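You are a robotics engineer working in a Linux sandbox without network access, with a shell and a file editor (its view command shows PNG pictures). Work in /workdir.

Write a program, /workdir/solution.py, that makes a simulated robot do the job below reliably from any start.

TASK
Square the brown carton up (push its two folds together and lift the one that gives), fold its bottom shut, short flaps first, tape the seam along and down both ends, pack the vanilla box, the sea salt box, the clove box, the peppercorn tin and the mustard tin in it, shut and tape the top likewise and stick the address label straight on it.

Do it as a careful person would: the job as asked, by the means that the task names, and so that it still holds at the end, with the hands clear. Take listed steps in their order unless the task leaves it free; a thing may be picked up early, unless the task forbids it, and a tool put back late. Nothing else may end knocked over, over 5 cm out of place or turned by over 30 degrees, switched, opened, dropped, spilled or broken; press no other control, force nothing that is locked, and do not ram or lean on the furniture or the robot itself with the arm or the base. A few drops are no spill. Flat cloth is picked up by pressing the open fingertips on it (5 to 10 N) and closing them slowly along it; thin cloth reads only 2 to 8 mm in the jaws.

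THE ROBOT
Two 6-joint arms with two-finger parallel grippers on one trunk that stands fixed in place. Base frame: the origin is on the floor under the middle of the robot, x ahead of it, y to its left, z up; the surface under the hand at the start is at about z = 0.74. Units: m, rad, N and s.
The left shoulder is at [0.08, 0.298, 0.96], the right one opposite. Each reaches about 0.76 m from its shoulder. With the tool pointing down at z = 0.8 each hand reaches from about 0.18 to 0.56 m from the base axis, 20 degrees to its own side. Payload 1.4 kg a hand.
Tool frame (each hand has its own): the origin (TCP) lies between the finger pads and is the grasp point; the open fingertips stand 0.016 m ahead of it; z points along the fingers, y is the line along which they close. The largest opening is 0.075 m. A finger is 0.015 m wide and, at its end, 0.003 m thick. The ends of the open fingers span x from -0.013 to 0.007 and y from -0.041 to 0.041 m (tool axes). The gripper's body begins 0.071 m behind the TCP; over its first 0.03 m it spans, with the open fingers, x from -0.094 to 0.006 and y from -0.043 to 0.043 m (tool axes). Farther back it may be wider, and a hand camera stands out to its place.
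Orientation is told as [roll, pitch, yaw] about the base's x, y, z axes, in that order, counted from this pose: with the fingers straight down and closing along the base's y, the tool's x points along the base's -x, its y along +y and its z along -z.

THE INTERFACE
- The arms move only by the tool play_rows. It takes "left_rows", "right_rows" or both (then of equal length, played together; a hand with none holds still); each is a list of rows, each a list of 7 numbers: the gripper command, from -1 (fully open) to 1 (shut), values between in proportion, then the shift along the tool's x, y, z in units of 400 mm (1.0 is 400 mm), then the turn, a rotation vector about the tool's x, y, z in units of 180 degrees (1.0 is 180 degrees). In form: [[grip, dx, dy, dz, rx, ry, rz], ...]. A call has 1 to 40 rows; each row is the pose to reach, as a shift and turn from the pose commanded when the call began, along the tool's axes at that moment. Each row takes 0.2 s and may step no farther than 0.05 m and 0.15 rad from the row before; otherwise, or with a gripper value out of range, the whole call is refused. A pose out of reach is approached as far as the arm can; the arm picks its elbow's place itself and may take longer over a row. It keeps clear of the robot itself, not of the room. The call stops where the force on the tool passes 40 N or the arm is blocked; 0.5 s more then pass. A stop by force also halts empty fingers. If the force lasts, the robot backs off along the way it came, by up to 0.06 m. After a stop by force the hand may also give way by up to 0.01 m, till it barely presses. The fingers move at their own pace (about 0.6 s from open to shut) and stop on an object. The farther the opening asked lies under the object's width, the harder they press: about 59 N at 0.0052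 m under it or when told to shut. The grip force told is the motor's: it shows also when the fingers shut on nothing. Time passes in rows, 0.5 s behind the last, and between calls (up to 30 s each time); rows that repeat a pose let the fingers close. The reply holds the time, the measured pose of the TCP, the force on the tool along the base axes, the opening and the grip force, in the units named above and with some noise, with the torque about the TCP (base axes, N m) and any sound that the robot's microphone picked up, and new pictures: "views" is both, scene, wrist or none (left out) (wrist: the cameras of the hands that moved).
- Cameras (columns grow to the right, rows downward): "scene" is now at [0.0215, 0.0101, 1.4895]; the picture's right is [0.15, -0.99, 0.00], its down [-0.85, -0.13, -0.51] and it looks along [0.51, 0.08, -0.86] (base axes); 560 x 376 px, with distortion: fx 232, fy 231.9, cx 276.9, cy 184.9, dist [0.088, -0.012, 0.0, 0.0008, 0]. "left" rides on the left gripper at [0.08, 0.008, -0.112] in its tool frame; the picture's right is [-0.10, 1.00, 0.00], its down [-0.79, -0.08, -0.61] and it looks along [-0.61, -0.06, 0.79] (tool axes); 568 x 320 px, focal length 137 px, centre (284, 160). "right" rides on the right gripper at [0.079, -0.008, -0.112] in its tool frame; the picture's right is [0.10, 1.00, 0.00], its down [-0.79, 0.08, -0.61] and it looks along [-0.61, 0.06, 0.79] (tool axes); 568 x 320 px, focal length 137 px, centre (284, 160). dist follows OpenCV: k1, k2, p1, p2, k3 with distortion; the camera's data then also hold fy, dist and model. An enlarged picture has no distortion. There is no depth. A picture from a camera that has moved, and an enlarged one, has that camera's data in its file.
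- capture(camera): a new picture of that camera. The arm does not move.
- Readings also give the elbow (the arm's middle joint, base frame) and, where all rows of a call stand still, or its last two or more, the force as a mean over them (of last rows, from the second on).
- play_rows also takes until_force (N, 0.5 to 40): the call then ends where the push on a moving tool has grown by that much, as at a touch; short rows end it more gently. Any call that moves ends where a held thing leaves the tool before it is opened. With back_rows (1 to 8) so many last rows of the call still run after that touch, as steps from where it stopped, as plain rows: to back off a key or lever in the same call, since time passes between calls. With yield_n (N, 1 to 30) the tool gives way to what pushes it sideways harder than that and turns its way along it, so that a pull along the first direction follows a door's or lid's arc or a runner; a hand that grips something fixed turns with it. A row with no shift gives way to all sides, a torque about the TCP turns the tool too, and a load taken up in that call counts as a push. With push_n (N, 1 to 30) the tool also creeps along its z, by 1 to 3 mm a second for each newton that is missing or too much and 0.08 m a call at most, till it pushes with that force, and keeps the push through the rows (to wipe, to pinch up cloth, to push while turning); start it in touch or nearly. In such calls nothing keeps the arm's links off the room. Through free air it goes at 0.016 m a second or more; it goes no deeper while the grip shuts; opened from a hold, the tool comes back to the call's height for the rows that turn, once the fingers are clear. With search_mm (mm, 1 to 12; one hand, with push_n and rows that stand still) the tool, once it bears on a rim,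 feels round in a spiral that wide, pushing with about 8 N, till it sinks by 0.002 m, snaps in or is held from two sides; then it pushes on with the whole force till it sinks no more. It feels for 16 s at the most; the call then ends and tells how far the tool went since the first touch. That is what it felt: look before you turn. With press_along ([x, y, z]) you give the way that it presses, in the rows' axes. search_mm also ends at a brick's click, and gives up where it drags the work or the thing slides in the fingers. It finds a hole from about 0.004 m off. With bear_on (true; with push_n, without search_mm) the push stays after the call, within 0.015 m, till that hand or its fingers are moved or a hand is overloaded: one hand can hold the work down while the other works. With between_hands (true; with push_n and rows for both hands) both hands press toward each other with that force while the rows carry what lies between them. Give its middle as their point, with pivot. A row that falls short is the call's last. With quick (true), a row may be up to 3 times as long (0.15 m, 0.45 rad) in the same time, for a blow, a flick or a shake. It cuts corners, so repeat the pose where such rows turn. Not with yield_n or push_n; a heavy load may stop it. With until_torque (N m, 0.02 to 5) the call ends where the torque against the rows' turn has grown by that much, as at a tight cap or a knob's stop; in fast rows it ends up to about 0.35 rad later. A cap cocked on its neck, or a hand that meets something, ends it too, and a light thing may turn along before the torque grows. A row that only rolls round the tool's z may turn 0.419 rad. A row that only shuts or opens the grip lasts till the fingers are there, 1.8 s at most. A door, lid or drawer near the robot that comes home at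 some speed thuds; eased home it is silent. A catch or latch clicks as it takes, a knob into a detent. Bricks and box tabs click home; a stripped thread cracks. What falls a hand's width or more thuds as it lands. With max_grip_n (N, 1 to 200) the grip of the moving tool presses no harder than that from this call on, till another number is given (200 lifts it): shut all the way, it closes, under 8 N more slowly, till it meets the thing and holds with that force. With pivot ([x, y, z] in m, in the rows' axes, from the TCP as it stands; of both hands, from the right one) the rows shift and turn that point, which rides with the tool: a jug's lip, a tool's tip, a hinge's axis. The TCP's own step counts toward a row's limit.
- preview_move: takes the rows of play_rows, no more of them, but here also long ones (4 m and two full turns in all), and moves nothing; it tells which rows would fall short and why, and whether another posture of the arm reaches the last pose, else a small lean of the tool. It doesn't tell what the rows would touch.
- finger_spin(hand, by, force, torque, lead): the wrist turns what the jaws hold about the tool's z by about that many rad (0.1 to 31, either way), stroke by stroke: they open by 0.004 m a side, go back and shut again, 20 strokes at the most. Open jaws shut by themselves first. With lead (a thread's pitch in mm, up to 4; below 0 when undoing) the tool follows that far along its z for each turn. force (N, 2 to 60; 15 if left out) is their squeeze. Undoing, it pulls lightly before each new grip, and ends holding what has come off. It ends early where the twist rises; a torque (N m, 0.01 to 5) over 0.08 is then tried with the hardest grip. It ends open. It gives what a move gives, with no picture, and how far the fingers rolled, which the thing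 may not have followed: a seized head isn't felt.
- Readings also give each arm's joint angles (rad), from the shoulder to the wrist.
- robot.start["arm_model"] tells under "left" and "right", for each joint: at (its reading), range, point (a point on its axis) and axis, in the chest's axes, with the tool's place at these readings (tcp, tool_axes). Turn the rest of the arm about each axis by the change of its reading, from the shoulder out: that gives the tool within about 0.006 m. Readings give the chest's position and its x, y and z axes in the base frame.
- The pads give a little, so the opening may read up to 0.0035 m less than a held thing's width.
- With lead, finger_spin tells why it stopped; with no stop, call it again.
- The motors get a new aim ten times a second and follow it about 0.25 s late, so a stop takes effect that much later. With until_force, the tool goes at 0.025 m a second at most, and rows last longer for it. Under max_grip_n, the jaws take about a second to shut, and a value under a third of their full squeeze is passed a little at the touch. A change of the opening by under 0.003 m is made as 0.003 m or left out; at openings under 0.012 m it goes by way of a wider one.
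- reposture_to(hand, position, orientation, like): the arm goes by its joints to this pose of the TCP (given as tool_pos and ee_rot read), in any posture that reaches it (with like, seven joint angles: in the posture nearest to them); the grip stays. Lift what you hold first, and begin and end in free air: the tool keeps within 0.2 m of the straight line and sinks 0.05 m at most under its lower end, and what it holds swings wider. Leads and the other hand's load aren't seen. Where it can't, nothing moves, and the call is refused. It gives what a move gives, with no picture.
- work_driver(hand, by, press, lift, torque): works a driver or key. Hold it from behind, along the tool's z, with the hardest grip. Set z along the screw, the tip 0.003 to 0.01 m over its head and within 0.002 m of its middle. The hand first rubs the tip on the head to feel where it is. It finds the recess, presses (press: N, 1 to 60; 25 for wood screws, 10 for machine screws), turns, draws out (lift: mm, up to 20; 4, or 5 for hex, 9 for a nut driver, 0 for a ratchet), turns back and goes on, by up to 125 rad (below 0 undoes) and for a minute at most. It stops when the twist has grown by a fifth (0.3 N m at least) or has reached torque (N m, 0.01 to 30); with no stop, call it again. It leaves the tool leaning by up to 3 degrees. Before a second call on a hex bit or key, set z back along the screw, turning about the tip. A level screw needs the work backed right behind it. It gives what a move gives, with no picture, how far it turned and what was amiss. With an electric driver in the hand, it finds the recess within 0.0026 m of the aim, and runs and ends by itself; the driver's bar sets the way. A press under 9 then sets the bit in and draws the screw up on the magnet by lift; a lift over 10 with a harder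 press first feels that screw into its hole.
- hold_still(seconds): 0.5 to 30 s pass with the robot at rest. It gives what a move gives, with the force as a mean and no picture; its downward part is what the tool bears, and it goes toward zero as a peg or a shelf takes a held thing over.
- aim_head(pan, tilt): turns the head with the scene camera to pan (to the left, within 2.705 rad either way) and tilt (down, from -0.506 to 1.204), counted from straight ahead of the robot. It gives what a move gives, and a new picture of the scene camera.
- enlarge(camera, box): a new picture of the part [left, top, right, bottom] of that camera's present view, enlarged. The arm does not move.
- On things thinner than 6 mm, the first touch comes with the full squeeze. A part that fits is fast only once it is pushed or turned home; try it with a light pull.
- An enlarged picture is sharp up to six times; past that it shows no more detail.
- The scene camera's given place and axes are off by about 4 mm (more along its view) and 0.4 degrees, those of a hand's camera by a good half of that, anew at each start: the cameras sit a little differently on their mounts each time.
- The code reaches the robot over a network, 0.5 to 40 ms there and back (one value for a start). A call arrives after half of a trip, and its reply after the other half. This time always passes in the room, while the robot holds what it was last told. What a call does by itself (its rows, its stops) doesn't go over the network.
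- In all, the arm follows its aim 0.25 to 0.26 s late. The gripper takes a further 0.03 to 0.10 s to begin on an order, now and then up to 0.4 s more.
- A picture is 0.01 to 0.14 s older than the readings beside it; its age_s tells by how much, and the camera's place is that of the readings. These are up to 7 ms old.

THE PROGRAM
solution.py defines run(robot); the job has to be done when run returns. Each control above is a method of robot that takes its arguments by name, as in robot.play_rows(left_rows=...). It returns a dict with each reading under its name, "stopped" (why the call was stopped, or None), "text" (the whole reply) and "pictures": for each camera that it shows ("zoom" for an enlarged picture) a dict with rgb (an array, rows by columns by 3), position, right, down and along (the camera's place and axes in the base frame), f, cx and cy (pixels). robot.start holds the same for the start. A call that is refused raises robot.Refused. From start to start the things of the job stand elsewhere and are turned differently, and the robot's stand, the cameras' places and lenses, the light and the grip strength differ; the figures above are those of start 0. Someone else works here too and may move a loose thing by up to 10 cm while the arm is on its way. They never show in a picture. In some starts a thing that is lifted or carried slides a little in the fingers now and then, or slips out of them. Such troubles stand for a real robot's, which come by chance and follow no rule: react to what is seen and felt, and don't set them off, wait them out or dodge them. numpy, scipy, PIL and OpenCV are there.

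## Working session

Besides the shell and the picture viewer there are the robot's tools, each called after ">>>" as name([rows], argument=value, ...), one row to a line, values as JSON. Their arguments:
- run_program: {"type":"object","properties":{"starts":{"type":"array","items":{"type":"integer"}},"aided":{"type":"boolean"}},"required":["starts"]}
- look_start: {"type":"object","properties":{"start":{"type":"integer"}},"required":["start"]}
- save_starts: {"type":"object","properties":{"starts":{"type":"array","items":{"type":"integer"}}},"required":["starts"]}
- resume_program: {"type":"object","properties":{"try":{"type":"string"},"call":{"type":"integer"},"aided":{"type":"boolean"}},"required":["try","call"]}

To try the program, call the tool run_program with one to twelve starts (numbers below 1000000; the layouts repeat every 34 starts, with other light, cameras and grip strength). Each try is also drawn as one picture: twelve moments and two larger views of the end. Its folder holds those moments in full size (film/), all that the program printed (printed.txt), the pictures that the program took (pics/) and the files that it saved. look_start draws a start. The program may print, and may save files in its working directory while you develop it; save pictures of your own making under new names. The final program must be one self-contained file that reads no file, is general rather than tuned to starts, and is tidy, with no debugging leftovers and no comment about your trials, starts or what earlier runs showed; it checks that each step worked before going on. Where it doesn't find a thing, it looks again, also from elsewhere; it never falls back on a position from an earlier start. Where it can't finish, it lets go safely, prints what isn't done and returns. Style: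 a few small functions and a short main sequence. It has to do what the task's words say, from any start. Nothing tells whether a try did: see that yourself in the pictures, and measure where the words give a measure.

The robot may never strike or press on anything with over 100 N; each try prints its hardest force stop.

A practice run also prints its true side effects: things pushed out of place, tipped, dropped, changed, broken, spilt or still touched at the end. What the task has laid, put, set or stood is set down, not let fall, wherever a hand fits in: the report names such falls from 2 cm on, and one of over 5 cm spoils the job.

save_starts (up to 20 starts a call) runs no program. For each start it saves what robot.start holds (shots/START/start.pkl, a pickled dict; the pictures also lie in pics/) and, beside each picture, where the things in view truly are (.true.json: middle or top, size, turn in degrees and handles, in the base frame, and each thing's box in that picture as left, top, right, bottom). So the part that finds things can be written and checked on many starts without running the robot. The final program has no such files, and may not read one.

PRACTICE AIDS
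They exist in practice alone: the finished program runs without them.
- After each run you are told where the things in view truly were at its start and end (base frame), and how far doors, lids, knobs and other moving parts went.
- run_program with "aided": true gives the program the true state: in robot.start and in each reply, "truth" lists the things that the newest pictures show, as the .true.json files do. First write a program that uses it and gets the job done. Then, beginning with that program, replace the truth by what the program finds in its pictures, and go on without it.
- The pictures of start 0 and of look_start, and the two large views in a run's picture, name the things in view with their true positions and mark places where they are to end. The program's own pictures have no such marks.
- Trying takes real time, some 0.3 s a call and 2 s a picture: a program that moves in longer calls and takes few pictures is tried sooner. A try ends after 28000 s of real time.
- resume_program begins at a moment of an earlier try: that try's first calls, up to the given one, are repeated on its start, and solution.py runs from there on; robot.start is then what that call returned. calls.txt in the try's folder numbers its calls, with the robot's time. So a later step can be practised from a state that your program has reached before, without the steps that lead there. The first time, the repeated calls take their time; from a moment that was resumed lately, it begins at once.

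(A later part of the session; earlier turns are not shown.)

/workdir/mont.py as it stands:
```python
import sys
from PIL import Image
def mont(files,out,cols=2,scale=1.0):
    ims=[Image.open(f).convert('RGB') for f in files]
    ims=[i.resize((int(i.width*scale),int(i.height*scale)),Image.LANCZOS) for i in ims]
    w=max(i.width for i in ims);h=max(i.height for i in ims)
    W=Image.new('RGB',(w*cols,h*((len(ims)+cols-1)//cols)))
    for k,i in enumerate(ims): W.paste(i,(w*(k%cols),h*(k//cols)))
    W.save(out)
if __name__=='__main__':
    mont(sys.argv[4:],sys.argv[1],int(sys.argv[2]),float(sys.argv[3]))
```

```bash
cd /workdir && grep -n "#37[1-6] " runs/064_start88/log.txt | cut -c1-400 | head -20; grep -n "calib\|survey" runs/064_start88/log.txt | head; ls runs/064_start88/pics | grep png | tail -12; cat src/z_dev.py | sed -n 1,170p
```

```text
213:    #371 958s carton [ 0.423  0.001 -0.055] sh91.4 high [  0. -20.   0. -22.] met0.99  TRUE[ 0.434 -0.001  0.793] y0.1 up+z tilt0 sh91.4 bot ?,90,?,? top 0,-21,3,-22
214:    #371 958s end steer TRUE[ 0.434 -0.001  0.793] y0.1 up+z tilt0 sh91.4 bot ?,90,?,? top 0,-21,3,-22
215:   #375 969s STOP stopped in row 19 (right hand): the force on the tool passed its limit at 41 N (the readings are from after the stop); the commanded pose is now the m
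216:   #375 969s FAILED fold_short_flaps stopped in row 19 (right hand): the force on the tool passed its limit at 41 N (the readings are from after the stop); the commanded pose is now the measured one
217:   #375 969s end fold_short_flaps TRUE[ 0.434 -0.001  0.793] y0.0 up+z tilt0 sh91.4 bot ?,90,?,90 top 0,2,3,1
218:  #375 969s FAILED shut_flaps stopped in row 19 (right hand): the force on the tool passed its limit at 41 N (the readings are from after the stop); the commanded pose is now the measured one
219:  #375 969s end shut_flaps TRUE[ 0.434 -0.001  0.793] y0.0 up+z tilt0 sh91.4 bot ?,90,?,90 top 0,2,3,1
220: #375 969s Trying again: stopped in row 19 (right hand): the force on the tool passed its limit at 41 N (the readings are from after the stop); the commanded pose is now the measured one
221: #375 969s let_go False
2: #0 0s survey
5:  #8 8s end survey 
6: #8 8s calibrate .
7:  #37 76s end calibrate 
8: #37 76s calibrated cart [ 0.404  0.107 16.391] tape(-14,10,1) addr(-16,7,0) vani(-11,4,0) sea (-11,4,-1) clov(-10,4,-0) pepp(-13,3,0) must(-10,5,0) [ 0.1 -0.2  0.5  4.5 -0.6  0.5] [-0.   0.3  0.   3.4  0.4 -0.6]
374_zoom.png
378_left.png
385_left.png
391_zoom.png
394_left.png
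401_left.png
407_zoom.png
416_zoom.png
427_zoom.png
437_zoom.png
448_zoom.png
458_zoom.png


# ---------------------------------------------------------------- dev only
import pickle, os, sys, json, time, glob, traceback
np.set_printoptions(precision=3, suppress=True, linewidth=250)
V = vec
SIDES = ('front', 'left', 'back', 'right')
class Spy:
    def __init__(s, robot):
        s._r = robot; s.start = robot.start; s.Refused = robot.Refused; s.n = 0; s.truth = {}; s.fresh = set(); s.t = 0; s.eat(robot.start)
    def eat(s, r):
        if r.get('truth') is not None:
            s.truth.update({t['name']: t for t in r['truth']}); s.fresh = {t['name'] for t in r['truth']}
        if 'clock' in r: s.t = r['clock']; s.last = r
    def __getattr__(s, name):
        f = getattr(s._r, name)
        def g(**kw):
            r = f(**kw); s.n += 1; s.eat(r); text = r.get('text', '')
            open('replies.txt', 'a').write('#%d %s %s\n' % (s.n, name, text[:1800].replace('\n', ' | ')))
            if r.get('stopped'): log('STOP', r['stopped'][:150], loud=True)
            for l in text.split('\n'):
                if 'out of reach' in l: log('REACH', l[:120], loud=True)
                if l.startswith('heard'): log(l[:100], loud=('rip' not in l and 'snap' not in l))
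            return r
        return g
DEV = dict(b=None, depth=0, cpu=time.process_time())
def log(*a, loud=False):
    s = DEV['b'].robot; line = '#%d %.0fs ' % (s.n, s.t) + ' '.join(str(x) for x in a)
    open('log.txt', 'a').write(' ' * DEV['depth'] + line + '\n')
    if loud: _print(line)
_print = print
def print(*a): log(*a, loud=True)
def true_carton(spy):
    g = lambda n: spy.truth.get(n) if n in spy.fresh else None
    c = lambda n: g('brown carton ' + n)
    lw = next((f(c(n)['now']) for n, f in (('left wall', float), ('right wall', float), ('back wall', lambda a: 180 - a)) if c(n)), 90.)
    low, high = ([c('%s %s flap' % (s, e))['now'] if c('%s %s flap' % (s, e)) else np.nan for s in SIDES] for e in ('bottom', 'top'))
    P = carton_panels(np.zeros(3), np.eye(3), 180 - lw, np.nan_to_num(low), np.nan_to_num(high)); A, B = [], []
    for i, s in enumerate(SIDES):
        for k, t in enumerate((c(s + ' wall') if i else g('brown carton'), c(s + ' bottom flap'), c(s + ' top flap'))):
            if t: A.append(P[3*i + k][:3]); B.append(t['centre'])
    if len(A) < 3: return None
    A, B = np.array(A), np.array(B); R = Rotation.align_vectors(B - B.mean(0), A - A.mean(0))[0].as_matrix()
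    return B.mean(0) - R @ A.mean(0), R, lw, np.array(low), np.array(high)
def tr(b):
    c = true_carton(b.robot)
    if c is None: return ''
    f = lambda a: ','.join('?' if np.isnan(x) else '%.0f' % x for x in a); k = np.abs(c[1][2]).argmax()
    return 'TRUE%s y%.1f up%s%s tilt%.0f sh%.1f bot %s top %s' % (c[0], wrap(np.degrees(np.arctan2(-c[1][0, 0], c[1][1, 0])) - 30, 180) + 30, '+-'[int(c[1][2, k] < 0)], 'xyz'[k], np.degrees(np.arccos(min(1, abs(c[1][2, k])))), 180 - c[2], f(c[3]), f(c[4]))
def true_place(b, thing):
    T = b.robot.truth
    if thing is b.carton:
        c = true_carton(b.robot)
        return None if c is None else V(*c[0][:2], np.degrees(np.arctan2(-c[1][0, 0], c[1][1, 0])))
    t = T.get({'tape gun': 'red tape gun', 'leaflet': 'none'}.get(thing.name, thing.name))
    return t and V(*t['centre'][:2], t.get('yaw', 0) + 90 * (thing is b.label))
def err(b, thing):
    t = true_place(b, thing)
    if t is None or thing.place is None: return '%s %s' % (thing.name[:4], thing.place)
    d = thing.place - t
    return '%s(%.0f,%.0f,%.0f)' % (thing.name[:4], 1e3 * d[0], 1e3 * d[1], 0 if getattr(thing, 'round', 0) else wrap(d[2], 180))
def pack_view(v):
    d = dict(vars(v)); d['rgb'] = cv2.imencode('.png', np.clip(d['rgb'] * 200 + .5, 0, 255).astype('u1'))[1]; d['free'] = cv2.imencode('.png', d['free'].astype('u1'))[1]; return d
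def unpack_view(d):
    v = object.__new__(View); vars(v).update(d); v.rgb = cv2.imdecode(d['rgb'], -1).astype('f4') / 200; v.free = cv2.imdecode(d['free'], -1).astype('f4'); return v
def freeze(b):
    things = (b.leaflet, b.gun, b.label, *b.items)
    held = {h.side: ('grip', g.thing.name, g.side, g.axes, g.place) if isinstance(g, Grip) else ('taping',) if g is TAPING else ('gun', g) for h, g in b.held.items()}
    own = {k: v for k, v in vars(b).items() if k not in ('robot', 'left', 'right', 'hands', 'carton', 'items', 'gun', 'label', 'leaflet', 'eyes', 'scene', 'packed', 'held')}
    return pickle.dumps(dict(hands=[vars(h) for h in b.hands], carton={k: v for k, v in vars(b.carton).items() if not callable(v)}, places=[t.place for t in things],
        packed=[t.name for t in b.packed], own=own, held=held, truth=b.robot.truth, fresh=b.robot.fresh, n=b.robot.n))
def thaw(robot, folder, call, cls=None):
    s = pickle.loads([x for x in records(folder, 'states') if x[0] == call][-1][2]) if not isinstance(call, bytes) else pickle.loads(call)
    fixed = next(records(folder, 'fixed')); b = object.__new__(cls or Bench); vars(b).update(s['own'])
    b.robot = robot; robot.n, robot.truth, robot.fresh = s['n'], s['truth'], s['fresh']
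    b.left, b.right = b.hands = object.__new__(Hand), object.__new__(Hand)
    for h, d in zip(b.hands, s['hands']): vars(h).update(d)
    b.carton, b.items, b.gun, b.label, b.leaflet = Carton(), items(), tape_gun(), label_on_feeder(), leaflet(); vars(b.carton).update(s['carton'])
    for t, p in zip((b.leaflet, b.gun, b.label, *b.items), s['places']): t.place = p
    by = {t.name: t for t in b.items}; b.packed = [by[n] for n in s['packed']]; b.held = {}
    for side, g in s['held'].items():
        h = getattr(b, side)
        if g[0] == 'grip': x = b.held[h] = Grip(h, by[g[1]], g[2], 0); x.axes, x.place = g[3:]
        else: b.held[h] = TAPING if g[0] == 'taping' else g[1]
    b.eyes = {k: unpack_view(v) for k, v in fixed['eyes'].items()}; b.scene = unpack_view(fixed['scene']); return b
def keep(name, x): pickle.dump(x, open(name + '.pkl', 'ab'))
def records(folder, name):
    f = open(folder + '/' + name + '.pkl', 'rb')
    while f.peek(1): yield pickle.load(f)
def keep_fixed(b): keep('fixed', dict(eyes={k: pack_view(v) for k, v in b.eyes.items()}, scene=pack_view(b.scene)))
def brief(x): return x.name if isinstance(x, Thing) else x.side if isinstance(x, Hand) else x.thing.name + '/' + x.hand.side if isinstance(x, Grip) else str(x) if isinstance(x, (int, float, bool)) or isinstance(x, np.ndarray) and x.size == 3 else '.'
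def hands_text(b): return ' '.join('%s%s e%s w%.0f' % (h.side[0].upper(), h.pose()[0], ((h.pose()[0] - h.pose(h.goal)[0]) * 1e3).round().astype(int), h.width * 1e3) for h in b.hands)
def trace(name):
    f = globals()[name]
    def g(b, *a, **k):
        keep('states', (b.robot.n, name, freeze(b))); log(name, *[brief(x) for x in a]); DEV['depth'] += 1
        try: return f(b, *a, **k)
        except Failed as e: log('FAILED', name, e); raise
        finally: log('end', name, tr(b)); DEV['depth'] -= 1
    g.__name__ = name; globals()[name] = g
TRACED = '''survey calibrate make_room shift pick lay pack slide lay_out square_up open_tube lift_to_site roll_over spin steer fold_short_flaps spread_short_flaps fold_together fold_in_turn cover_short_flaps tape_carton
fold_long_flaps take_gun lay_gun carry_gun hold_flaps start_strip finish_strip tape_seam take_label fetch_label stick_label shut_flaps let_go prepare square_carton shut_bottom pack_goods shut_top put_gun_back label_carton'''.split()
for _n in TRACED:
    if _n in globals(): trace(_n)
STEPS[:] = [(n, globals()[f.__name__]) for n, f in STEPS]
def spy_on(cls, name, after):
    f = getattr(cls, name)
    def g(b, *a, **k):
        r = f(b, *a, **k); after(b, r, *a, **k); return r
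    setattr(cls, name, g)
def _measured(r, view, c0, *a):
    b = DEV['b']; c, met = r[:2]; log('carton', c.place, 'sh%.1f' % c.shear, 'high', c.high.round(), 'met%.2f' % met, err(b, b.carton) if 0 else '', tr(b))
    keep('cartons', (b.robot.n, pack_view(view), {k: v for k, v in vars(c0).items() if not callable(v)}, a, true_carton(b.robot)))
def _view(kind): return lambda b, r, *a, **k: keep('views', (b.robot.n, kind, pack_view(r), freeze(b)))
def _fit(t, r, view, image, guess): DEV['fit'] = r
def _played(b, r, frames, *a, **k):
    open('moves.txt', 'a').write('#%d %.0fs %d rows %s %s %s\n' % (b.robot.n, b.robot.t, len(frames), hands_text(b), ' '.join('F%s' % np.round(b.robot.last[h.side + '_wrist_force']).astype(int) for h in b.hands), tr(b)))
if 'DRY' not in globals():
    _mc = Bench.measure_carton
    def _mc2(*a):
        r = _mc(*a); _measured(r, *a); return r
    Bench.measure_carton = staticmethod(_mc2)
    spy_on(Bench, 'zoom', _view('zoom')); spy_on(Bench, 'glance', _view('glance')); spy_on(Thing, 'fit', _fit); spy_on(Bench, 'play', _played)
    spy_on(Bench, 'sight', lambda b, r, h, t: log('sight', r, err(b, t), 'met%.2f' % DEV['fit'][1]))
    spy_on(Bench, 'seek', lambda b, r, things, side: log('seek', *[err(b, t) for t in things]))
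    _calibrate = calibrate
    def calibrate(b, *a):
        keep_fixed(b); _calibrate(b, *a); log('calibrated', *[err(b, t) for t in b.things(b.leaflet)], *[(h.offset / DEG).round(1) for h in b.hands], loud=LOUD > 1)
    _find_label = find_label
    def find_label(view, end, axes, spread):
        r = _find_label(view, end, axes, spread); t = DEV['b'].robot.truth.get('address label')
        log('find_label', r and ((r[0] - end) @ axes * 1e3, rotvec(axes.T @ r[1]) / DEG, r[0] + r[1][:, 0] * .047), t and (t['centre'], t.get('yaw'), t.get('tilt'))); return r
    _in_fingers = in_fingers
    def in_fingers(b, grip):
        g = _in_fingers(b, grip); t = b.robot.truth.get(grip.thing.name)
        mid = lambda g: (lambda p, R: p + R[:, 2] * g.thing.size[2] / 2)(*g.frame(*g.hand.pose()))
        log('in_fingers', g is not grip, 'moved', (mid(g) - mid(grip)) * 1e3, 'true', t and (t['centre'] - mid(grip)) * 1e3); return g
def inspect(b):
    h, c = b.right, b.carton; h.tip = np.zeros(3)
    g = grid((-.15, -.12, -.09), (-.2, -.17), (.04, .07, .1), (45, 60, 75, 90), (35, 45))
    P = np.array([c.at(*x[:2], 0) * V(1, 1, 0) + (TABLE + c.frame()[0][2] - TABLE + x[2]) * Z for x in g]); R = attitude(g[:, 3], g[:, 4])
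    s = rate(h, P[:, None], R[:, None], h.opening, b.boxes()) + g[:, 3] / 20 - 20 * g[:, 1] - 5 * g[:, 2]; k = s.argmax()
    try:
        b.travel(h, way(P[k], R[k])); v = b.glance(h); px = v.project(np.array([c.at(x, -.105, z) for x in (-.08, .08) for z in (-.055, .06)]))
        m = (np.nanmin(px, 0) + np.nanmax(px, 0)) / 2; half = V(568, 320) / 2 * np.clip(((np.nanmax(px, 0) - np.nanmin(px, 0)) / V(568, 320)).max(), 1 / 6, 1); m = np.clip(m, half, V(568, 320) - half)
        r = b.robot.enlarge(camera='right', box=np.concatenate([m - half, m + half]).round().astype(int).tolist())
        cv2.imwrite('far_%d.png' % b.robot.n, np.asarray(r['pictures']['zoom']['rgb'])[..., ::-1]); b.park()
    except Failed as e: log('inspect', e, loud=True)
INSPECT = False
_tape_carton = tape_carton
def tape_carton(b):
    _tape_carton(b)
    if INSPECT: inspect(b)
STEPS[:] = [(n, globals()[f.__name__]) for n, f in STEPS]
LOUD, RESUME, UNTIL = 1, None, None
_run = run
def run(robot):
    spy = Spy(robot)
    try:
        if RESUME:
            folder, call, then = RESUME(robot); b = DEV['b'] = thaw(spy, glob.glob('/workdir/runs/' + folder + '*')[0], call); keep_fixed(b); then(b); return
        init = Bench.__init__
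        def hook(b, r): DEV['b'] = b; b.robot = r; init(b, r)
        Bench.__init__ = hook
        if UNTIL: STEPS[:] = UNTIL(STEPS)
        _run(spy)
    except Exception:
        _print(traceback.format_exc()[-900:])
    finally:
        keep('states', (spy.n, 'end', freeze(DEV['b']))); log('END cpu %.0f' % (time.process_time() - DEV['cpu']), tr(DEV['b']), loud=True)
```

```bash
cd /workdir && python mont.py pics/a.png 2 1 runs/064_start88/film/10_912s.png runs/064_start88/film/11_1058s.png runs/064_start88/pics/378_left.png runs/064_start88/pics/374_zoom.png; grep "^#375 " runs/064_start88/replies.txt | cut -c1-1300; sed -n 220,260p runs/064_start88/log.txt | cut -c1-200 | grep STOP
```

```text
#375 play_rows clock: 969.3 | left_tool_pos: [0.4205, 0.1141, 0.8948] | left_ee_rot: [0.002, -0.563, -1.454] | left_wrist_force: [-0.7, 0.6, 1.9] | left_torque: [0.04, -0.02, 0.02] | left_width: 0.0301 | left_finger_force: 0.6 | left_joint angles: [0.363, 0.377, 0.0, 1.738, 0.738, 1.079, -1.016] | left_elbow: [0.17, 0.2581, 1.205] | right_tool_pos: [0.4247, -0.1259, 0.8974] | right_ee_rot: [-0.011, -0.55, 1.449] | right_wrist_force: [-0.5, -1.2, 2.5] | right_torque: [-0.07, -0.01, 0.06] | right_width: 0.0301 | right_finger_force: 0.7 | right_joint angles: [0.337, 0.374, 0.0, 1.728, 0.764, 1.087, -1.04] | right_elbow: [0.1699, -0.2609, 1.2061] | left joints allow a turn about the tool's z of: [1.047, -3.142] | right joints allow a turn about the tool's z of: [3.142, -0.873] | chest position: [-0.0001, -0.0001, 0.9599] | chest axes: [[1.0, 0.0, 0.0001], [0.0, 1.0, 0.0], [-0.0001, 0.0, 1.0]] | head pan, tilt: [-0.002, 1.0] | stops so far: 1, the hardest at 41 N | stopped in row 19 (right hand): the force on the tool passed its limit at 41 N (the readings are from after the stop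); the commanded pose is now the measured one
   #385 989s STOP stopped in row 18 (left hand): the force on the tool passed its limit at 41 N (the readings are from after the stop); the commanded pose is now the me
   #395 1010s STOP stopped in row 18 (left hand): the force on the tool passed its limit at 40 N (the readings are from after the stop); the commanded pose is now the me
   #405 1030s STOP stopped in row 19 (right hand): the force on the tool passed its limit at 42 N (the readings are from after the stop); the commanded pose is now the m
```

View /workdir/pics/a.png

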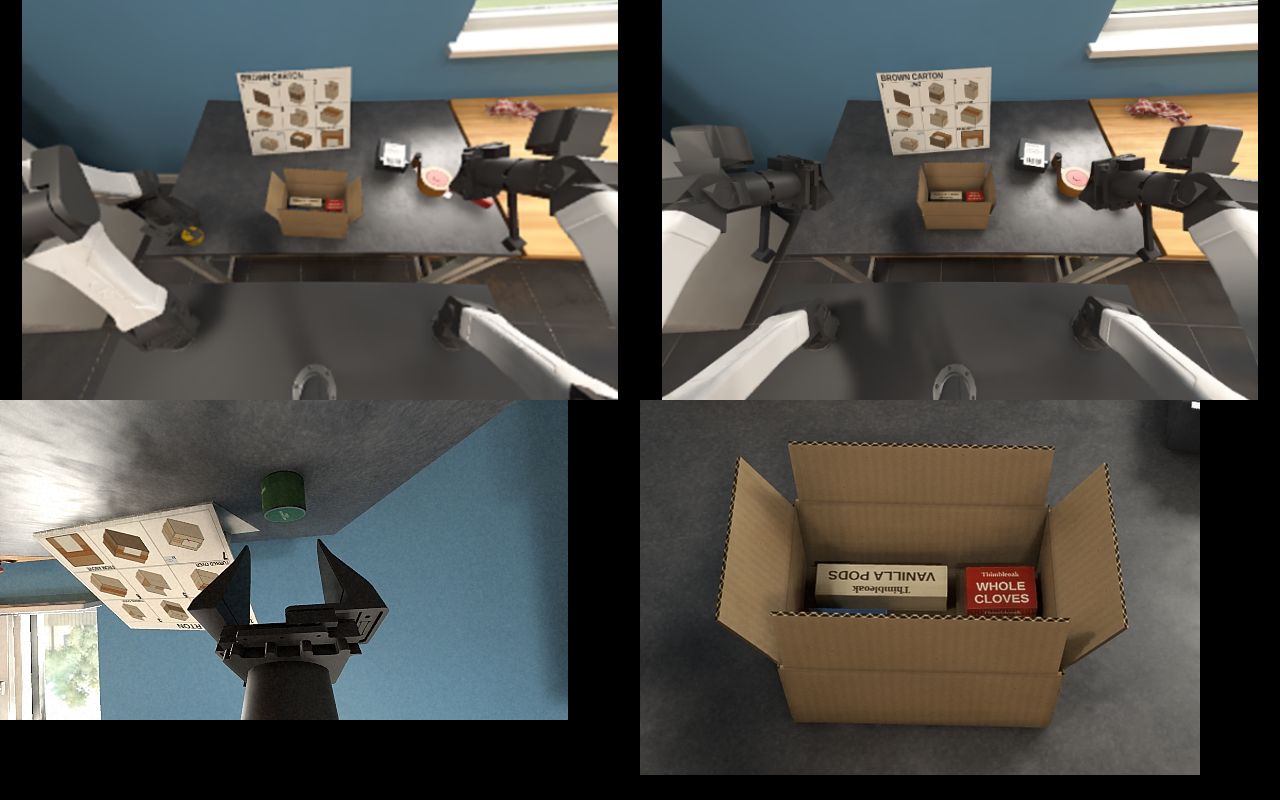

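```bash
cd /workdir && grep "end " runs/064_start88/log.txt | grep "top" | awk '{print $1,$4,$(NF-2),$NF}' | awk '{k=$4; if(k!=p)print; p=k}' | head -50; for d in runs/064_start* runs/058_start*; do echo -n "$d "; grep -B1 "s fold_short_flaps" $d/log.txt | head -0; awk '/s fold_short_flaps/{n++; f=1} f&&/end steer|end roll_over/{printf "%s | ", $NF; f=0}' $d/log.txt; echo; done
```

```text
#43 pick 0,0,?,? 0,0,0,?
#47 lay 0,0,?,? 0,0,?,?
#61 slide 0,0,0,? 0,0,0,?
#64 lay_out 0,0,0,? 0,0,?,?
#72 open_tube 0,0,0,? 0,0,0,?
#80 square_up 0,-0,0,0 ?,-0,0,?
#90 lift_to_site ?,-0,0,0 ?,-0,0,0
#99 lift_to_site 0,-0,0,0 ?,-0,?,0
#110 fold_short_flaps 0,93,0,93 ?,?,?,0
#119 spin 0,93,?,93 ?,-0,?,0
#128 spin 0,93,1,93 -0,?,1,?
#131 steer 0,93,1,? -0,-0,?,?
#146 fold_together 90,93,90,93 2,?,?,?
#153 fold_long_flaps 53,93,53,93 2,-0,?,?
#159 take_gun 53,93,53,? ?,-0,?,?
#167 steer 53,93,53,? 2,-0,?,?
#176 take_gun 90,93,90,93 ?,-0,?,?
#192 hold_flaps 90,93,90,93 ?,?,1,?
#209 tape_seam 90,93,90,? 1,-0,?,?
#220 spin 90,93,90,93 0,?,1,?
#229 spin 90,93,90,93 ?,-0,?,0
#251 lift_to_site 90,92,?,? 0,-0,?,0
#261 lift_to_site ?,?,?,90 0,-0,1,0
#271 spread_short_flaps ?,90,?,? 0,-27,1,-28
#278 pick ?,90,?,? ?,-27,1,-28
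#285 lay 90,?,?,? 0,-27,1,-28
#314 lay ?,90,?,? 0,-27,3,-28
#368 spin ?,90,?,90 0,-21,3,-22
#375 fold_short_flaps ?,90,?,90 0,2,3,1
#380 let_go ?,90,?,? 0,-7,3,-7
#385 fold_short_flaps ?,90,?,90 0,2,3,1
#390 let_go ?,90,?,? ?,-6,3,-6
#395 fold_short_flaps ?,90,?,90 0,2,3,1
#400 let_go ?,?,?,90 ?,-6,3,-6
#405 fold_short_flaps ?,90,?,90 0,2,3,2
#410 let_go ?,?,?,90 ?,-6,3,-6
#415 fold_short_flaps ?,90,?,90 0,1,3,1
#420 let_go ?,90,?,? ?,-6,3,-6
runs/064_start100 ?,-0,?,0 | 0,-28,-0,-27 | 
runs/064_start74 ?,0,?,0 | 0,-22,0,-19 | 
runs/064_start76 ?,-0,?,0 | 0,-22,-1,-21 | 
runs/064_start79 ?,-0,?,0 | 0,-28,0,-28 | 
runs/064_start80 ?,-0,?,0 | 0,-23,-0,-22 | 
runs/064_start82 ?,-0,?,0 | 
runs/064_start83 
runs/064_start84 
runs/064_start85 ?,-0,?,0 | 0,-22,-0,-21 | 
runs/064_start88 ?,-0,?,0 | 0,-21,3,-22 | 0,-7,3,-7 | ?,-6,3,-6 | ?,-6,3,-6 | ?,-6,3,-6 | 
runs/064_start94 ?,-0,?,0 | 0,-21,1,-22 | 
runs/064_start95 
runs/058_start68 ?,-0,?,0 | -0,-22,0,-22 | 
runs/058_start69 ?,0,?,? | 0,-30,1,-28 | 10,85,1,80 | 
runs/058_start71 ?,0,?,0 | 0,-26,-0,-26 | 9,81,1,80 | 
runs/058_start72 ?,0,?,0 | ?,-22,-1,-23 | 
runs/058_start73 ?,0,?,? | 0,-25,-1,-20 | 
runs/058_start77 ?,0,?,0 | 0,-22,-1,-9 | 
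runs/058_start81 ?,-0,?,0 | 0,-22,2,-22 | 10,80,2,83 | 
runs/058_start87 ?,-0,?,? | 1,-23,0,-21 | 
runs/058_start90 ?,-0,?,? | 0,-25,-0,-21 | 
runs/058_start91 ?,-0,?,0 | 
runs/058_start97 ?,-0,?,0 | ?,-21,0,-21 | 
runs/058_start99 
```

```bash
cd /workdir && cat src/g_items.py
```

```text
# ---------------------------------------------------------------- the goods

class Grip:
    """How a hand holds one of the goods: the tool's axes and place in the frame of that thing."""

    def __init__(self, hand, thing, side, lean, back=0.0):
        self.hand, self.thing, self.side, self.width = hand, thing, side, thing.size[1 - side // 90]
        self.axes, self.place = attitude(side, lean), max(thing.size[2] - 0.008, 0.023) * Z - back * thing.size * rz(side)[:, 0]
        self.opening = min(OPEN, self.width + 0.03)

    def best(self, places, axes, opening, boxes, cost):
        """Of some paths of the tool, the best one: its score and its waypoints."""
        self.hand.tip = np.zeros(3)
        axes = np.broadcast_to(axes, places.shape + (3,))
        between = np.concatenate([places, (places[:, 1:] + places[:, :-1]) / 2], 1), np.concatenate([axes, axes[:, 1:]], 1)
        score = rate(self.hand, *between, opening, boxes) - cost
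        return score.max(), [way(p, R) for p, R in zip(places[score.argmax()], axes[score.argmax()])]

    def taking(self, boxes, slack=(0,)):
        """The way down to the thing and up with it; the jaws may meet it askew by the angles in slack."""
        thing = self.thing
        g = grid(range(0, 360, 15) if thing.round else (0, 180), [0] if thing.round else slack, slack)
        frames = rz(thing.place[2] + g[:, 0])
        axes = rz(g[:, 1]) @ frames @ turn(rz(self.side) @ X, g[:, 2] * DEG) @ self.axes
        down = thing.frame()[0] + frames @ self.place + 0.01 * np.abs(np.sin(g[:, 2:] * DEG)) * Z
        farther = inverse(self.hand.base, down + 0.015 * unit(down - self.hand.base), axes, self.hand.offset)[1]
        cost = ((g[:, 1:] / 16) ** 2).sum(1) + 50 * max(0, self.width - 0.054) + 10 * np.maximum(-farther, 0)
        return self.best(np.stack([down + 0.03 * Z - 0.04 * axes[..., 2], down, down + 0.05 * Z], 1), axes[:, None], self.opening, boxes, cost)

    def setting(self, spots, worth, boxes, toward):
        """The way down to one of some spots on the table, if possible with the thing's length toward a point."""
        g = grid(range(len(spots)), range(0, 360, 20))
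        spots, worth, frames = spots[g[:, 0].astype(int)], worth[g[:, 0].astype(int)], rz(g[:, 1])
        askew = wrap(g[:, 1] - np.arctan2(*(spots - toward).T[1::-1]) / DEG, 180) * (not self.thing.round)
        down = spots + frames @ self.place
        return self.best(np.stack([down + 0.05 * Z, down], 1), (frames @ self.axes)[:, None], self.width + 0.02, boxes, (askew / 50) ** 2 - worth)

    def stowing(self, carton, boxes):
        """The way down into the carton, over its floor to the thing's slot and down, and a first step back."""
        thing, height = self.thing, vec(1, 0.7, 0.4, 0.15, 0.055, 0.05, 0, 0.15)
        g = grid((-100, -90, -80, 80, 90, 100) if thing.round else (-90, 90), (-12, -6, 0, 6, 12), range(-18, 19, 6), (0, 15, 30))
        frames = carton.frame()[1] @ rx(g[:, 1]) @ ry(g[:, 2]) @ rz(g[:, 0])
        floor = np.array([carton.at(*xy, 0.006 - HEIGHT / 2) for xy in [thing.entry] * 5 + [thing.slot] * 3])
        middles = floor + ((np.abs(frames[:, 2]) @ thing.size / 2)[:, None] + 0.19 * height)[..., None] * Z
        frames = turn(unit(np.cross(floor[0] - self.hand.base, Z)), g[:, 3:] * height ** 2 * DEG) @ frames[:, None]
        places = middles + frames @ (self.place - thing.size[2] / 2 * Z)
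        boxes = [box for box in boxes if box[2] > TABLE + 0.012]
        return self.best(places, frames @ self.axes, self.width + 0.008, boxes, ((g[:, 1:3] / 25) ** 2).sum(1) + g[:, 3] / 200)

    def frame(self, p, R):
        """Where the thing is when the tool is at a pose."""
        return p - R @ self.axes.T @ self.place, R @ self.axes.T

    def holds(self):
        return abs(self.hand.width - self.width) < 0.007


def pick(bench, grip, points):
    """Take one of the goods, after a last look at where it stands."""
    hand, thing, before = grip.hand, grip.thing, grip.thing.place
    bench.approach({hand: dict(points[0], opening=grip.opening)})
    if not bench.sight(hand, thing):
        raise Failed('the %s is not where it was' % thing.name)
    shift, twist = vec(*(thing.place - before)[:2], 0), rz((thing.place - before)[2] * (not thing.round))
    above, down, up = (way(point['p'] + shift, twist @ point['R']) for point in points)
    bench.move({hand: [above, down]}, 0.08)
    if hand.lag() < 0.014:
        bench.move({hand: way(opening=SHUT, rows=6)}, max_grip_n=16)
    if not grip.holds() or hand.opening:
        bench.move({hand: [way(opening=grip.opening, rows=3), above]}, 0.1)
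        raise Failed('the hand did not get the %s' % thing.name)
    corners = grid(*[(-0.5, 0, 0.5)] * 3) * thing.size + thing.size[2] / 2 * Z
    hand.load = np.column_stack([(corners - grip.place) @ grip.axes, np.full(27, 0.002)])
    bench.held[hand] = grip
    bench.move({hand: up}, 0.1)


def lay(bench, grip, down, opening, back):
    """Set what a hand holds down at a waypoint, let go and draw back."""
    hand = grip.hand
    bench.move({hand: dict(down, push=-1.5 * Z)}, 0.07)
    if not grip.holds():
        raise Failed('the %s slipped from the hand' % grip.thing.name)
    origin, R = grip.frame(*hand.pose())
    grip.thing.place = vec(*origin[:2], np.arctan2(R[1, 0], R[0, 0]) / DEG)
    hand.load = np.zeros((0, 4))
    del bench.held[hand]
    bench.move({hand: [way(opening=opening, push=np.zeros(3), rows=4)] + back}, 0.12)


def free_spots(bench, hand, thing, zone):
    """Places on the table for a thing, clear of the others and handy for packing, and what each is worth."""
    spots = grid(np.arange(0.22, 0.7, 0.02), np.arange(-0.2, 0.7, 0.02), [TABLE])
    radius = 0.006 + 0.42 * np.linalg.norm(thing.size[:2])
    apart = lambda boxes: np.min([distance(spots + 0.005 * Z, box) for box in boxes], 0) - radius
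    room, reach = apart(bench.boxes(thing)[1:]), np.linalg.norm((spots - bench.left.base)[:, :2], axis=1)
    worth = 30 * np.minimum(room, 0.045) - 60 * np.clip(0.02 - apart(zone), 0, 0.1) - 15 * np.maximum(np.abs(reach - 0.34) - 0.08, 0) - 1.35
    worth -= 25 * np.maximum(0.33 - spots[:, 0], 0)
    good = (room > 0.012) & (bench.inside(spots) > radius + 0.01) & (np.linalg.norm((spots - hand.base)[:, :2], axis=1) < 0.68)
    best = np.flatnonzero(good)[np.argsort(-worth[good])[:60:3]]
    return spots[best], worth[best]


def shift(bench, thing, zone):
    """Move one of the goods to a better place on the table, out of a zone."""
    boxes, plans = bench.boxes(thing), []
    for hand in bench.hands:
        spots, worth = free_spots(bench, hand, thing, zone)
        for side, lean, back in itertools.product((0, 90) if 0.055 < thing.size[0] < 0.07 else [0], (0, 10, 20, 30, 40, 50, 55, 60), [0] if thing.round else (0, 0.3, -0.3)):
            grip = Grip(hand, thing, side, lean, back)
            score, taking = grip.taking(boxes, range(-30, 31, 10))
            if len(spots) and score > max([-15] + [plan[0] - 3 for plan in plans]):
                more, setting = grip.setting(spots, worth, boxes, bench.left.base)
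                plans.append((score + more - lean / 100 - 3 * abs(back), grip, taking, setting))
    score, grip, taking, setting = max(plans, key=lambda plan: plan[0], default=(-99,) * 4)
    if score < -20:
        raise Failed('no hand can move the ' + thing.name)
    if np.linalg.norm(setting[1]['p'] - taking[1]['p']) < 0.015:
        return
    bench.park(bench.hands[grip.hand is bench.left], wide=True)
    pick(bench, grip, taking)
    bench.approach({grip.hand: setting[0]}, boxes)
    lay(bench, grip, setting[1], grip.width + 0.02, setting[:1])


def plan_packing(bench, thing, carton):
    """The best grip that takes a thing from the table into a carton: how far it falls short of the ideal, the grip and the way to the thing."""
    boxes, plans = bench.boxes(thing, bench.carton) + carton.boxes(), []
    for lean in (-20, -10, 0, 5, 10, 15, 20, 30, 40, 50):
        grip = Grip(bench.left, thing, 0, lean)
        plans.append((grip.stowing(carton, carton.boxes())[0], grip, *grip.taking(boxes)))
    ideal = max(plan[0] for plan in plans) + 1.5
    return min(((ideal - stowing - min(score, 1.5), grip, taking) for stowing, grip, score, taking in plans), key=lambda plan: plan[0])


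def make_room(bench, zone):
    """Move the goods that stand in a zone, or where they could not be packed from."""
    ready = bench.carton.but(place=bench.site, shear=90.0, standing=True, low=np.full(4, 90.0), high=vec(0, -30, 0, -30))
    for thing in sorted(bench.items, key=lambda thing: -thing.place[1]):
        for _ in range(2):
            near = min(distance(thing.solids()[0], box).min() for box in zone) < 0.005
            if not near and plan_packing(bench, thing, ready)[0] < 1.0:
                break
            insist(bench, shift, thing, zone)


def in_fingers(bench, grip):
    """Correct a grip by how the thing shows between the fingers."""
    def slid(numbers):
        other = copy.copy(grip)
        other.axes, other.place = grip.axes @ ry(numbers[2]), grip.place + grip.axes @ vec(numbers[0], 0, numbers[1])
        return other

    def model(numbers):
        origin, R = slid(numbers).frame(*grip.hand.pose())
        return [(view, [origin + form(box) @ R.T for form, box in grip.thing.parts])]

    view = bench.glance(grip.hand)
    image = view.closed(grip.thing.colour(view).astype(np.float32), grip.hand.pose()[0], 0.008)
    numbers, met = match(model, [image], np.zeros(3), vec(0.006, 0.004, 6), (0.014, 0.01, 0.006, 0.004, 0.004))
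    return slid(numbers) if met[0] > 0.5 else grip


def stow(bench, grip, path):
    """Lower what a hand holds into its slot or, where it lands on something there, a little beside it."""
    hand = grip.hand
    for aside in 0.012 * np.array([0 * X, -Y, Y, -X, X]):
        points = [way(point['p'] + aside, point['R']) for point in path]
        bench.move({hand: points[1:6]}, 0.07)
        if hand.pose()[0][2] < points[5]['p'][2] + 0.012:
            bench.settle(hand)
            return lay(bench, grip, points[6], grip.width + 0.008, points[7:] + points[2::-1])
    bench.move({hand: points[2::-1]}, 0.07)
    raise Failed('the %s finds no room in the carton' % grip.thing.name)


def pack(bench, thing):
    """Put one of the goods into the open carton."""
    if thing in bench.packed:
        return
    carton = bench.see_carton()
    if plan_packing(bench, thing, carton)[0] > 1.6:
        shift(bench, thing, [site_zone(bench)])
    shortfall, grip, taking = plan_packing(bench, thing, carton)
    if shortfall > 10:
        raise Failed('no grip takes the %s into the carton' % thing.name)
    boxes = bench.boxes(thing)
    pick(bench, grip, taking)
    bench.approach({grip.hand: grip.stowing(carton, boxes)[1][0]}, boxes)
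    grip = bench.held[grip.hand] = in_fingers(bench, grip)
    stow(bench, grip, grip.stowing(carton, boxes)[1])
    bench.packed.append(thing)
```

```bash
cd /workdir && cat src/j_tape.py
```

```text
# ---------------------------------------------------------------- the tape

GUN_MASS, GUN_CENTRE, ROLLER = 0.5, vec(0.02, -0.005, 0.029), vec(0.1415, -0.0505, 0.029)
GUN_SPHERES = np.array([[*vec(0.035, 0.009, 0.029) + rz(a) @ (0.03 * X), 0.028] for a in range(0, 360, 60)] + [[0.1, -0.035, 0.029, 0.028]]
                       + [[0.1415, -0.0505, z, 0.013] for z in (0.013, 0.045)] + [[u, -0.0173, 0.029, 0.016] for u in (-0.14, -0.11, -0.03)])
TAPING = vec(-0.052, -0.0173, 0.025), attitude(0, 8, 180)


def carrying(lean):
    return vec(-0.07, -0.0173, 0.025), attitude(0, lean)


def hold_gun(hand, hold, point=np.zeros(3), lifted=False):
    """Let a point of the gun be the hand's tip; hold is the tool's place and axes in the gun's frame."""
    place, axes = hold
    hand.tip, hand.centre, hand.mass = (point - place) @ axes, (GUN_CENTRE - place) @ axes, GUN_MASS * lifted
    hand.load = np.column_stack([(GUN_SPHERES[:, :3] - place) @ axes, GUN_SPHERES[:, 3]])[:len(GUN_SPHERES) * lifted]


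def rate_gun(bench, hold, places, lift):
    hold_gun(bench.right, hold)
    origins = (places * vec(1, 1, 0) + TABLE * Z)[:, None] + np.outer((0, lift), Z)
    return rate(bench.right, origins, (rz(places[:, 2]) @ hold[1])[:, None], 0.06, bench.boxes(bench.gun, bench.carton, *bench.items))


def choose_gun_rest(bench):
    """Choose where the gun is laid between the grip that fetches it and the one that tapes with it."""
    places = grid(np.arange(0.3, 0.53, 0.02), np.arange(-0.58, -0.27, 0.02), range(40, 101, 10))
    centres = (places * vec(1, 1, 0) + TABLE * Z)[:, None] + GUN_SPHERES[:, :3] @ np.swapaxes(rz(places[:, 2]), 1, 2)
    room = np.min([distance(centres, box) - GUN_SPHERES[:, 3] for box in bench.label.boxes() + [site_zone(bench)]], (0, 2))
    score = rate_gun(bench, TAPING, places, 0.12) + np.minimum(rate_gun(bench, carrying(26), places, 0.07), 2)
    score += 150 * np.minimum(room - 0.025, 0) + 150 * np.minimum(bench.inside(centres[:, :7]).min(1) - 0.025, 0)
    bench.gun_rest = places[(score - 3 * np.linalg.norm((places - bench.gun.place)[:, :2], axis=1)).argmax()]


def roller(carton, y, z, tilt, along=0.0, up=0.0):
    """A waypoint for the gun's roller, from the middle of the seam, with the gun tilted back and pushing along the seam and up."""
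    F = carton.frame()[1]
    return way(carton.at(0, y, 0.054 + z), F @ rx(-tilt) @ ry(90) @ rx(180) @ TAPING[1], push=F @ vec(0, along, up))


def choose_slant(bench):
    """Choose where the carton stands for the long flaps and the tape, so that the gun gets down both of its ends."""
    places = bench.site * vec(1, 1, 0) + grid(np.arange(-0.01, 0.08, 0.015), np.arange(-0.045, 0.03, 0.015), range(59, 75, 3))
    stations = (-0.135, -0.05, 3), (-0.135, 0.06, 8), (-0.02, 0.012, 0), (0.102, 0.012, 25), (0.13, 0, 55), (0.1205, -0.052, 55), (0.15, -0.04, 30)
    hold_gun(bench.right, TAPING, ROLLER, True)
    score = np.zeros(len(places))
    for low in (0.0, 90.0):
        paths = [[roller(bench.carton.but(place=place, standing=True, low=np.full(4, low)), *station) for station in stations] for place in places]
        score += rate(bench.right, *(np.array([[point[k] for point in path] for path in paths]) for k in 'pR'), 0.022, bench.boxes(bench.gun, bench.carton, *bench.items))
    hold_gun(bench.right, TAPING)
    score += 100 * np.minimum(bench.inside(places) - 0.125, 0) - (((places - vec(0.465, 0, 65)) / vec(0.07, 0.07, 12)) ** 2).sum(1)
    bench.slant = places[score.argmax()]


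def take_gun(bench, hold, lift):
    """Grip the gun by its handle and lift it."""
    hand, gun = bench.right, bench.gun
    hold_gun(hand, hold)
    bench.approach({hand: way(gun.at(0, 0, 0.07), gun.frame()[1] @ hold[1], opening=0.06)})
    if not bench.sight(hand, gun):
        raise Failed('the tape gun is not where it was')
    bench.move({hand: [way(gun.at(0, 0, 0.04), gun.frame()[1] @ hold[1]), way(gun.at(0, 0, 0))]}, 0.08)
    if hand.lag() < 0.014:
        bench.move({hand: way(opening=SHUT, rows=5)}, max_grip_n=200)
    if abs(hand.width - 0.021) > 0.005:
        bench.move({hand: [way(opening=0.06, rows=3), way(gun.at(0, 0, 0.07))]}, 0.1)
        raise Failed('the hand did not get the tape gun')
    hold_gun(hand, hold, lifted=True)
    bench.held[hand], bench.gun_home = hold, gun.place if bench.gun_home is None else bench.gun_home
    bench.move({hand: way(gun.at(0, 0, lift))}, 0.08)


def lay_gun(bench, place, lift):
    """Lay the gun down at a place."""
    hand, gun, hold = bench.right, bench.gun, bench.held[bench.right]
    origin, R = gun.frame(place)
    hold_gun(hand, hold, lifted=True)
    bench.travel(hand, way(origin + lift * Z, R @ hold[1]), bench.boxes(gun), 0.12)
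    bench.settle(hand)
    bench.move({hand: way(origin + 0.006 * Z)}, 0.08)
    hold_gun(hand, hold)
    gun.place = place
    del bench.held[hand]
    bench.move({hand: [way(origin, rows=3), way(opening=0.06, rows=4), way(origin + 0.08 * Z)]}, 0.1)


def carry_gun(bench, gun, place):
    """Move the gun to another place on the table, and see that it lies there."""
    for _ in range(3):
        if (np.abs(wrap(gun.place - place)) < vec(0.015, 0.015, 8)).all():
            return
        hold = carrying(max(range(10, 51, 8), key=lambda lean: rate_gun(bench, carrying(lean), np.array([gun.place, place]), 0.07).min() - lean / 60))
        take_gun(bench, hold, 0.07)
        lay_gun(bench, place, 0.07)
        if not bench.sight(bench.right, gun):
            raise Failed('the tape gun does not lie where it was put')


def hold_flaps(bench, x, y, axes, opening, force):
    """Press on the long flaps with the left hand."""
    hand, carton = bench.left, bench.carton
    hand.tip = vec(0, 0, 0.016)
    above, down = suited(hand, [way(carton.at(x, y, z), axes) for z in (0.12 if x == 0 else 0.08, 0.056)], opening, fixtures(bench), (-10, 0, 10), (-5, 0, 5, 10)[:4 if x else 2])
    bench.approach({hand: dict(above, opening=opening)})
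    bench.move({hand: [dict(down, push=-0.6 * force * Z * (x == 0)), way(push=-force * Z)]}, 0.05)
    if hand.pose()[0][2] > down['p'][2] + 0.012:
        raise Failed('the long flaps do not stay down')


def lift_off(bench, hand):
    bench.move({hand: [way(hand.pose()[0], push=np.zeros(3)), way(hand.pose()[0] + 0.04 * Z)]}, 0.06)


def bracing(bench, along, force):
    """A waypoint for the left hand where it is, pushing along the seam and down."""
    return way(push=bench.carton.frame()[1] @ vec(0, along, -force))


def round_edge(bench):
    """Press the tape's end to the far end wall, and roll it up that wall and, without leaving the card, over its edge."""
    (left, right), carton, at = bench.hands, bench.carton, lambda *station: roller(bench.carton, *station)
    along = lambda: (right.pose()[0] - carton.at(0, 0, 0)) @ carton.frame()[1] @ Y
    bench.move({right: [at(-0.137, -0.048, 3), at(-0.1205, -0.048, 3)]}, 0.04)
    bench.move({right: [at(-0.1205, -0.048, 3, 8.5), way(rows=3), at(-0.1205, -0.03, 3, 8.5), at(-0.1205, -0.012, 3, 4)], left: bracing(bench, -4, 16)}, 0.04)
    carton.place = carton.place + rz(carton.place[2]) @ Y * max(along() + 0.114, 0)
    wall, bench.heard = along(), ''
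    for z in np.arange(-0.002, 0.045, 0.006):
        bench.move({right: at(-0.1205, z, 3, 4)}, 0.04)
        if along() > wall + 0.003:
            y = max(along(), -0.09)
            return bench.move({right: [at(y, z + 0.003, 0, 1), at(y, 0.012, 0, 0, -4), way(rows=2)], left: bracing(bench, 0, 12)}, 0.04)
    raise Failed('the roller did not get over the edge')


def start_strip(bench, gun):
    """Lay the tape up the far end wall and along half of the seam; the top also tells how far the gun has slid in the fingers."""
    right, at = bench.right, lambda *station: roller(bench.carton, *station)
    if right not in bench.held:
        carry_gun(bench, gun, bench.gun_rest)
        take_gun(bench, TAPING, 0.12)
    hold_gun(right, TAPING, ROLLER, True)
    bench.travel(right, at(-0.135, 0.06, 8), bench.boxes(gun), 0.12)
    bench.move({right: [at(-0.14, 0.03, 3), way(rows=2)]}, 0.06)
    bench.settle(right)
    round_edge(bench)
    right.tip = right.tip + ((right.pose()[0] - right.pose(right.goal)[0])[2] + 0.001) * X @ TAPING[1]
    bench.move({right: [way(push=-7 * Z), at(-0.02, 0.012, 0, 0, -7)]}, 0.04)
    if bench.sounds().count('rip') < 2:
        bench.move({right: at(-0.02, 0.06, 0)}, 0.05)
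        raise Failed('the tape did not stick')


def finish_strip(bench):
    """Roll the tape along the rest of the seam and down the near end wall, and cut it by tilting the gun."""
    (left, right), at = bench.hands, lambda *station: roller(bench.carton, *station)
    bench.move({right: [at(0.05, 0.012, 5, 0, -7), at(0.102, 0.012, 25, 0, -7), at(0.105, 0.012, 25), at(0.128, 0.012, 45), at(0.131, -0.02, 55)]}, 0.04)
    if right.lag() > 0.008:
        bench.move({right: at(0.131, -0.02, 55)})
        bench.settle(right)
    bench.move({right: [at(0.1205, -0.02, 55), at(0.1205, -0.02, 55, -8)], left: [way(), bracing(bench, 4.5, 18)]}, 0.03)
    bench.heard = ''
    bench.move({right: at(0.1205, -0.052, 55, -8)}, 0.04)
    for tilt in (45, 38, 30, 22, 14):
        if 'snap' not in bench.sounds():
            bench.move({right: at(0.1205, -0.052, tilt, -8)}, 0.03)
    bench.move({right: [way(push=np.zeros(3)), at(0.15, -0.04, 30)], left: bracing(bench, 0, 10)}, 0.04)
    bench.move({right: [at(0.15, 0.05, 20), at(-0.1, 0.08, 10)]}, 0.1)
    if 'snap' not in bench.sounds():
        raise Failed('the tape was not cut')


def taped(bench):
    """Whether the tape's deeper colour shows all along the seam and well down the near end."""
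    carton = bench.carton
    view, top = bench.close_up(carton), HEIGHT / 2 + BOARD
    line = [(y, top) for y in np.linspace(-0.09, 0.095, 12)] + [(LENGTH / 2 + BOARD, top - down) for down in (0.018, 0.026, 0.034)]
    depth = cv2.cvtColor(cv2.GaussianBlur(view.rgb, (0, 0), 1.5), cv2.COLOR_RGB2HSV)[..., 1]
    across = view.sample(depth, view.project(np.array([[carton.at(x, y, z) for x in (-0.055, 0.055, -0.008, 0.008)] for y, z in line])))
    return (across[:, 2:].max(1) - across[:, :2].min(1) > 0.13).all()


def tape_seam(bench):
    """Tape the seam between the long flaps, and down both ends."""
    left = bench.left
    insist(bench, carry_gun, bench.gun, bench.gun_rest)
    see_long_flaps(bench)
    carton = steer(bench, bench.slant)
    hold_flaps(bench, 0, 0.06, carton.frame()[1] @ attitude(-90, 37), 0.05, 12)
    carton.high[:] = 90
    insist(bench, start_strip, bench.gun, keep=True)
    bench.move({left: [way(push=np.zeros(3)), way(carton.at(0, 0.08, 0.084))]}, 0.05)
    hold_flaps(bench, 0.053, 0.03, attitude(-92, 68), 0.02, 14)
    finish_strip(bench)
    lay_gun(bench, bench.gun_rest, 0.12)
    lift_off(bench, left)
    bench.see_carton(flaps=0.01)
    if not taped(bench):
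        raise Failed('the tape does not cover the seam')
```

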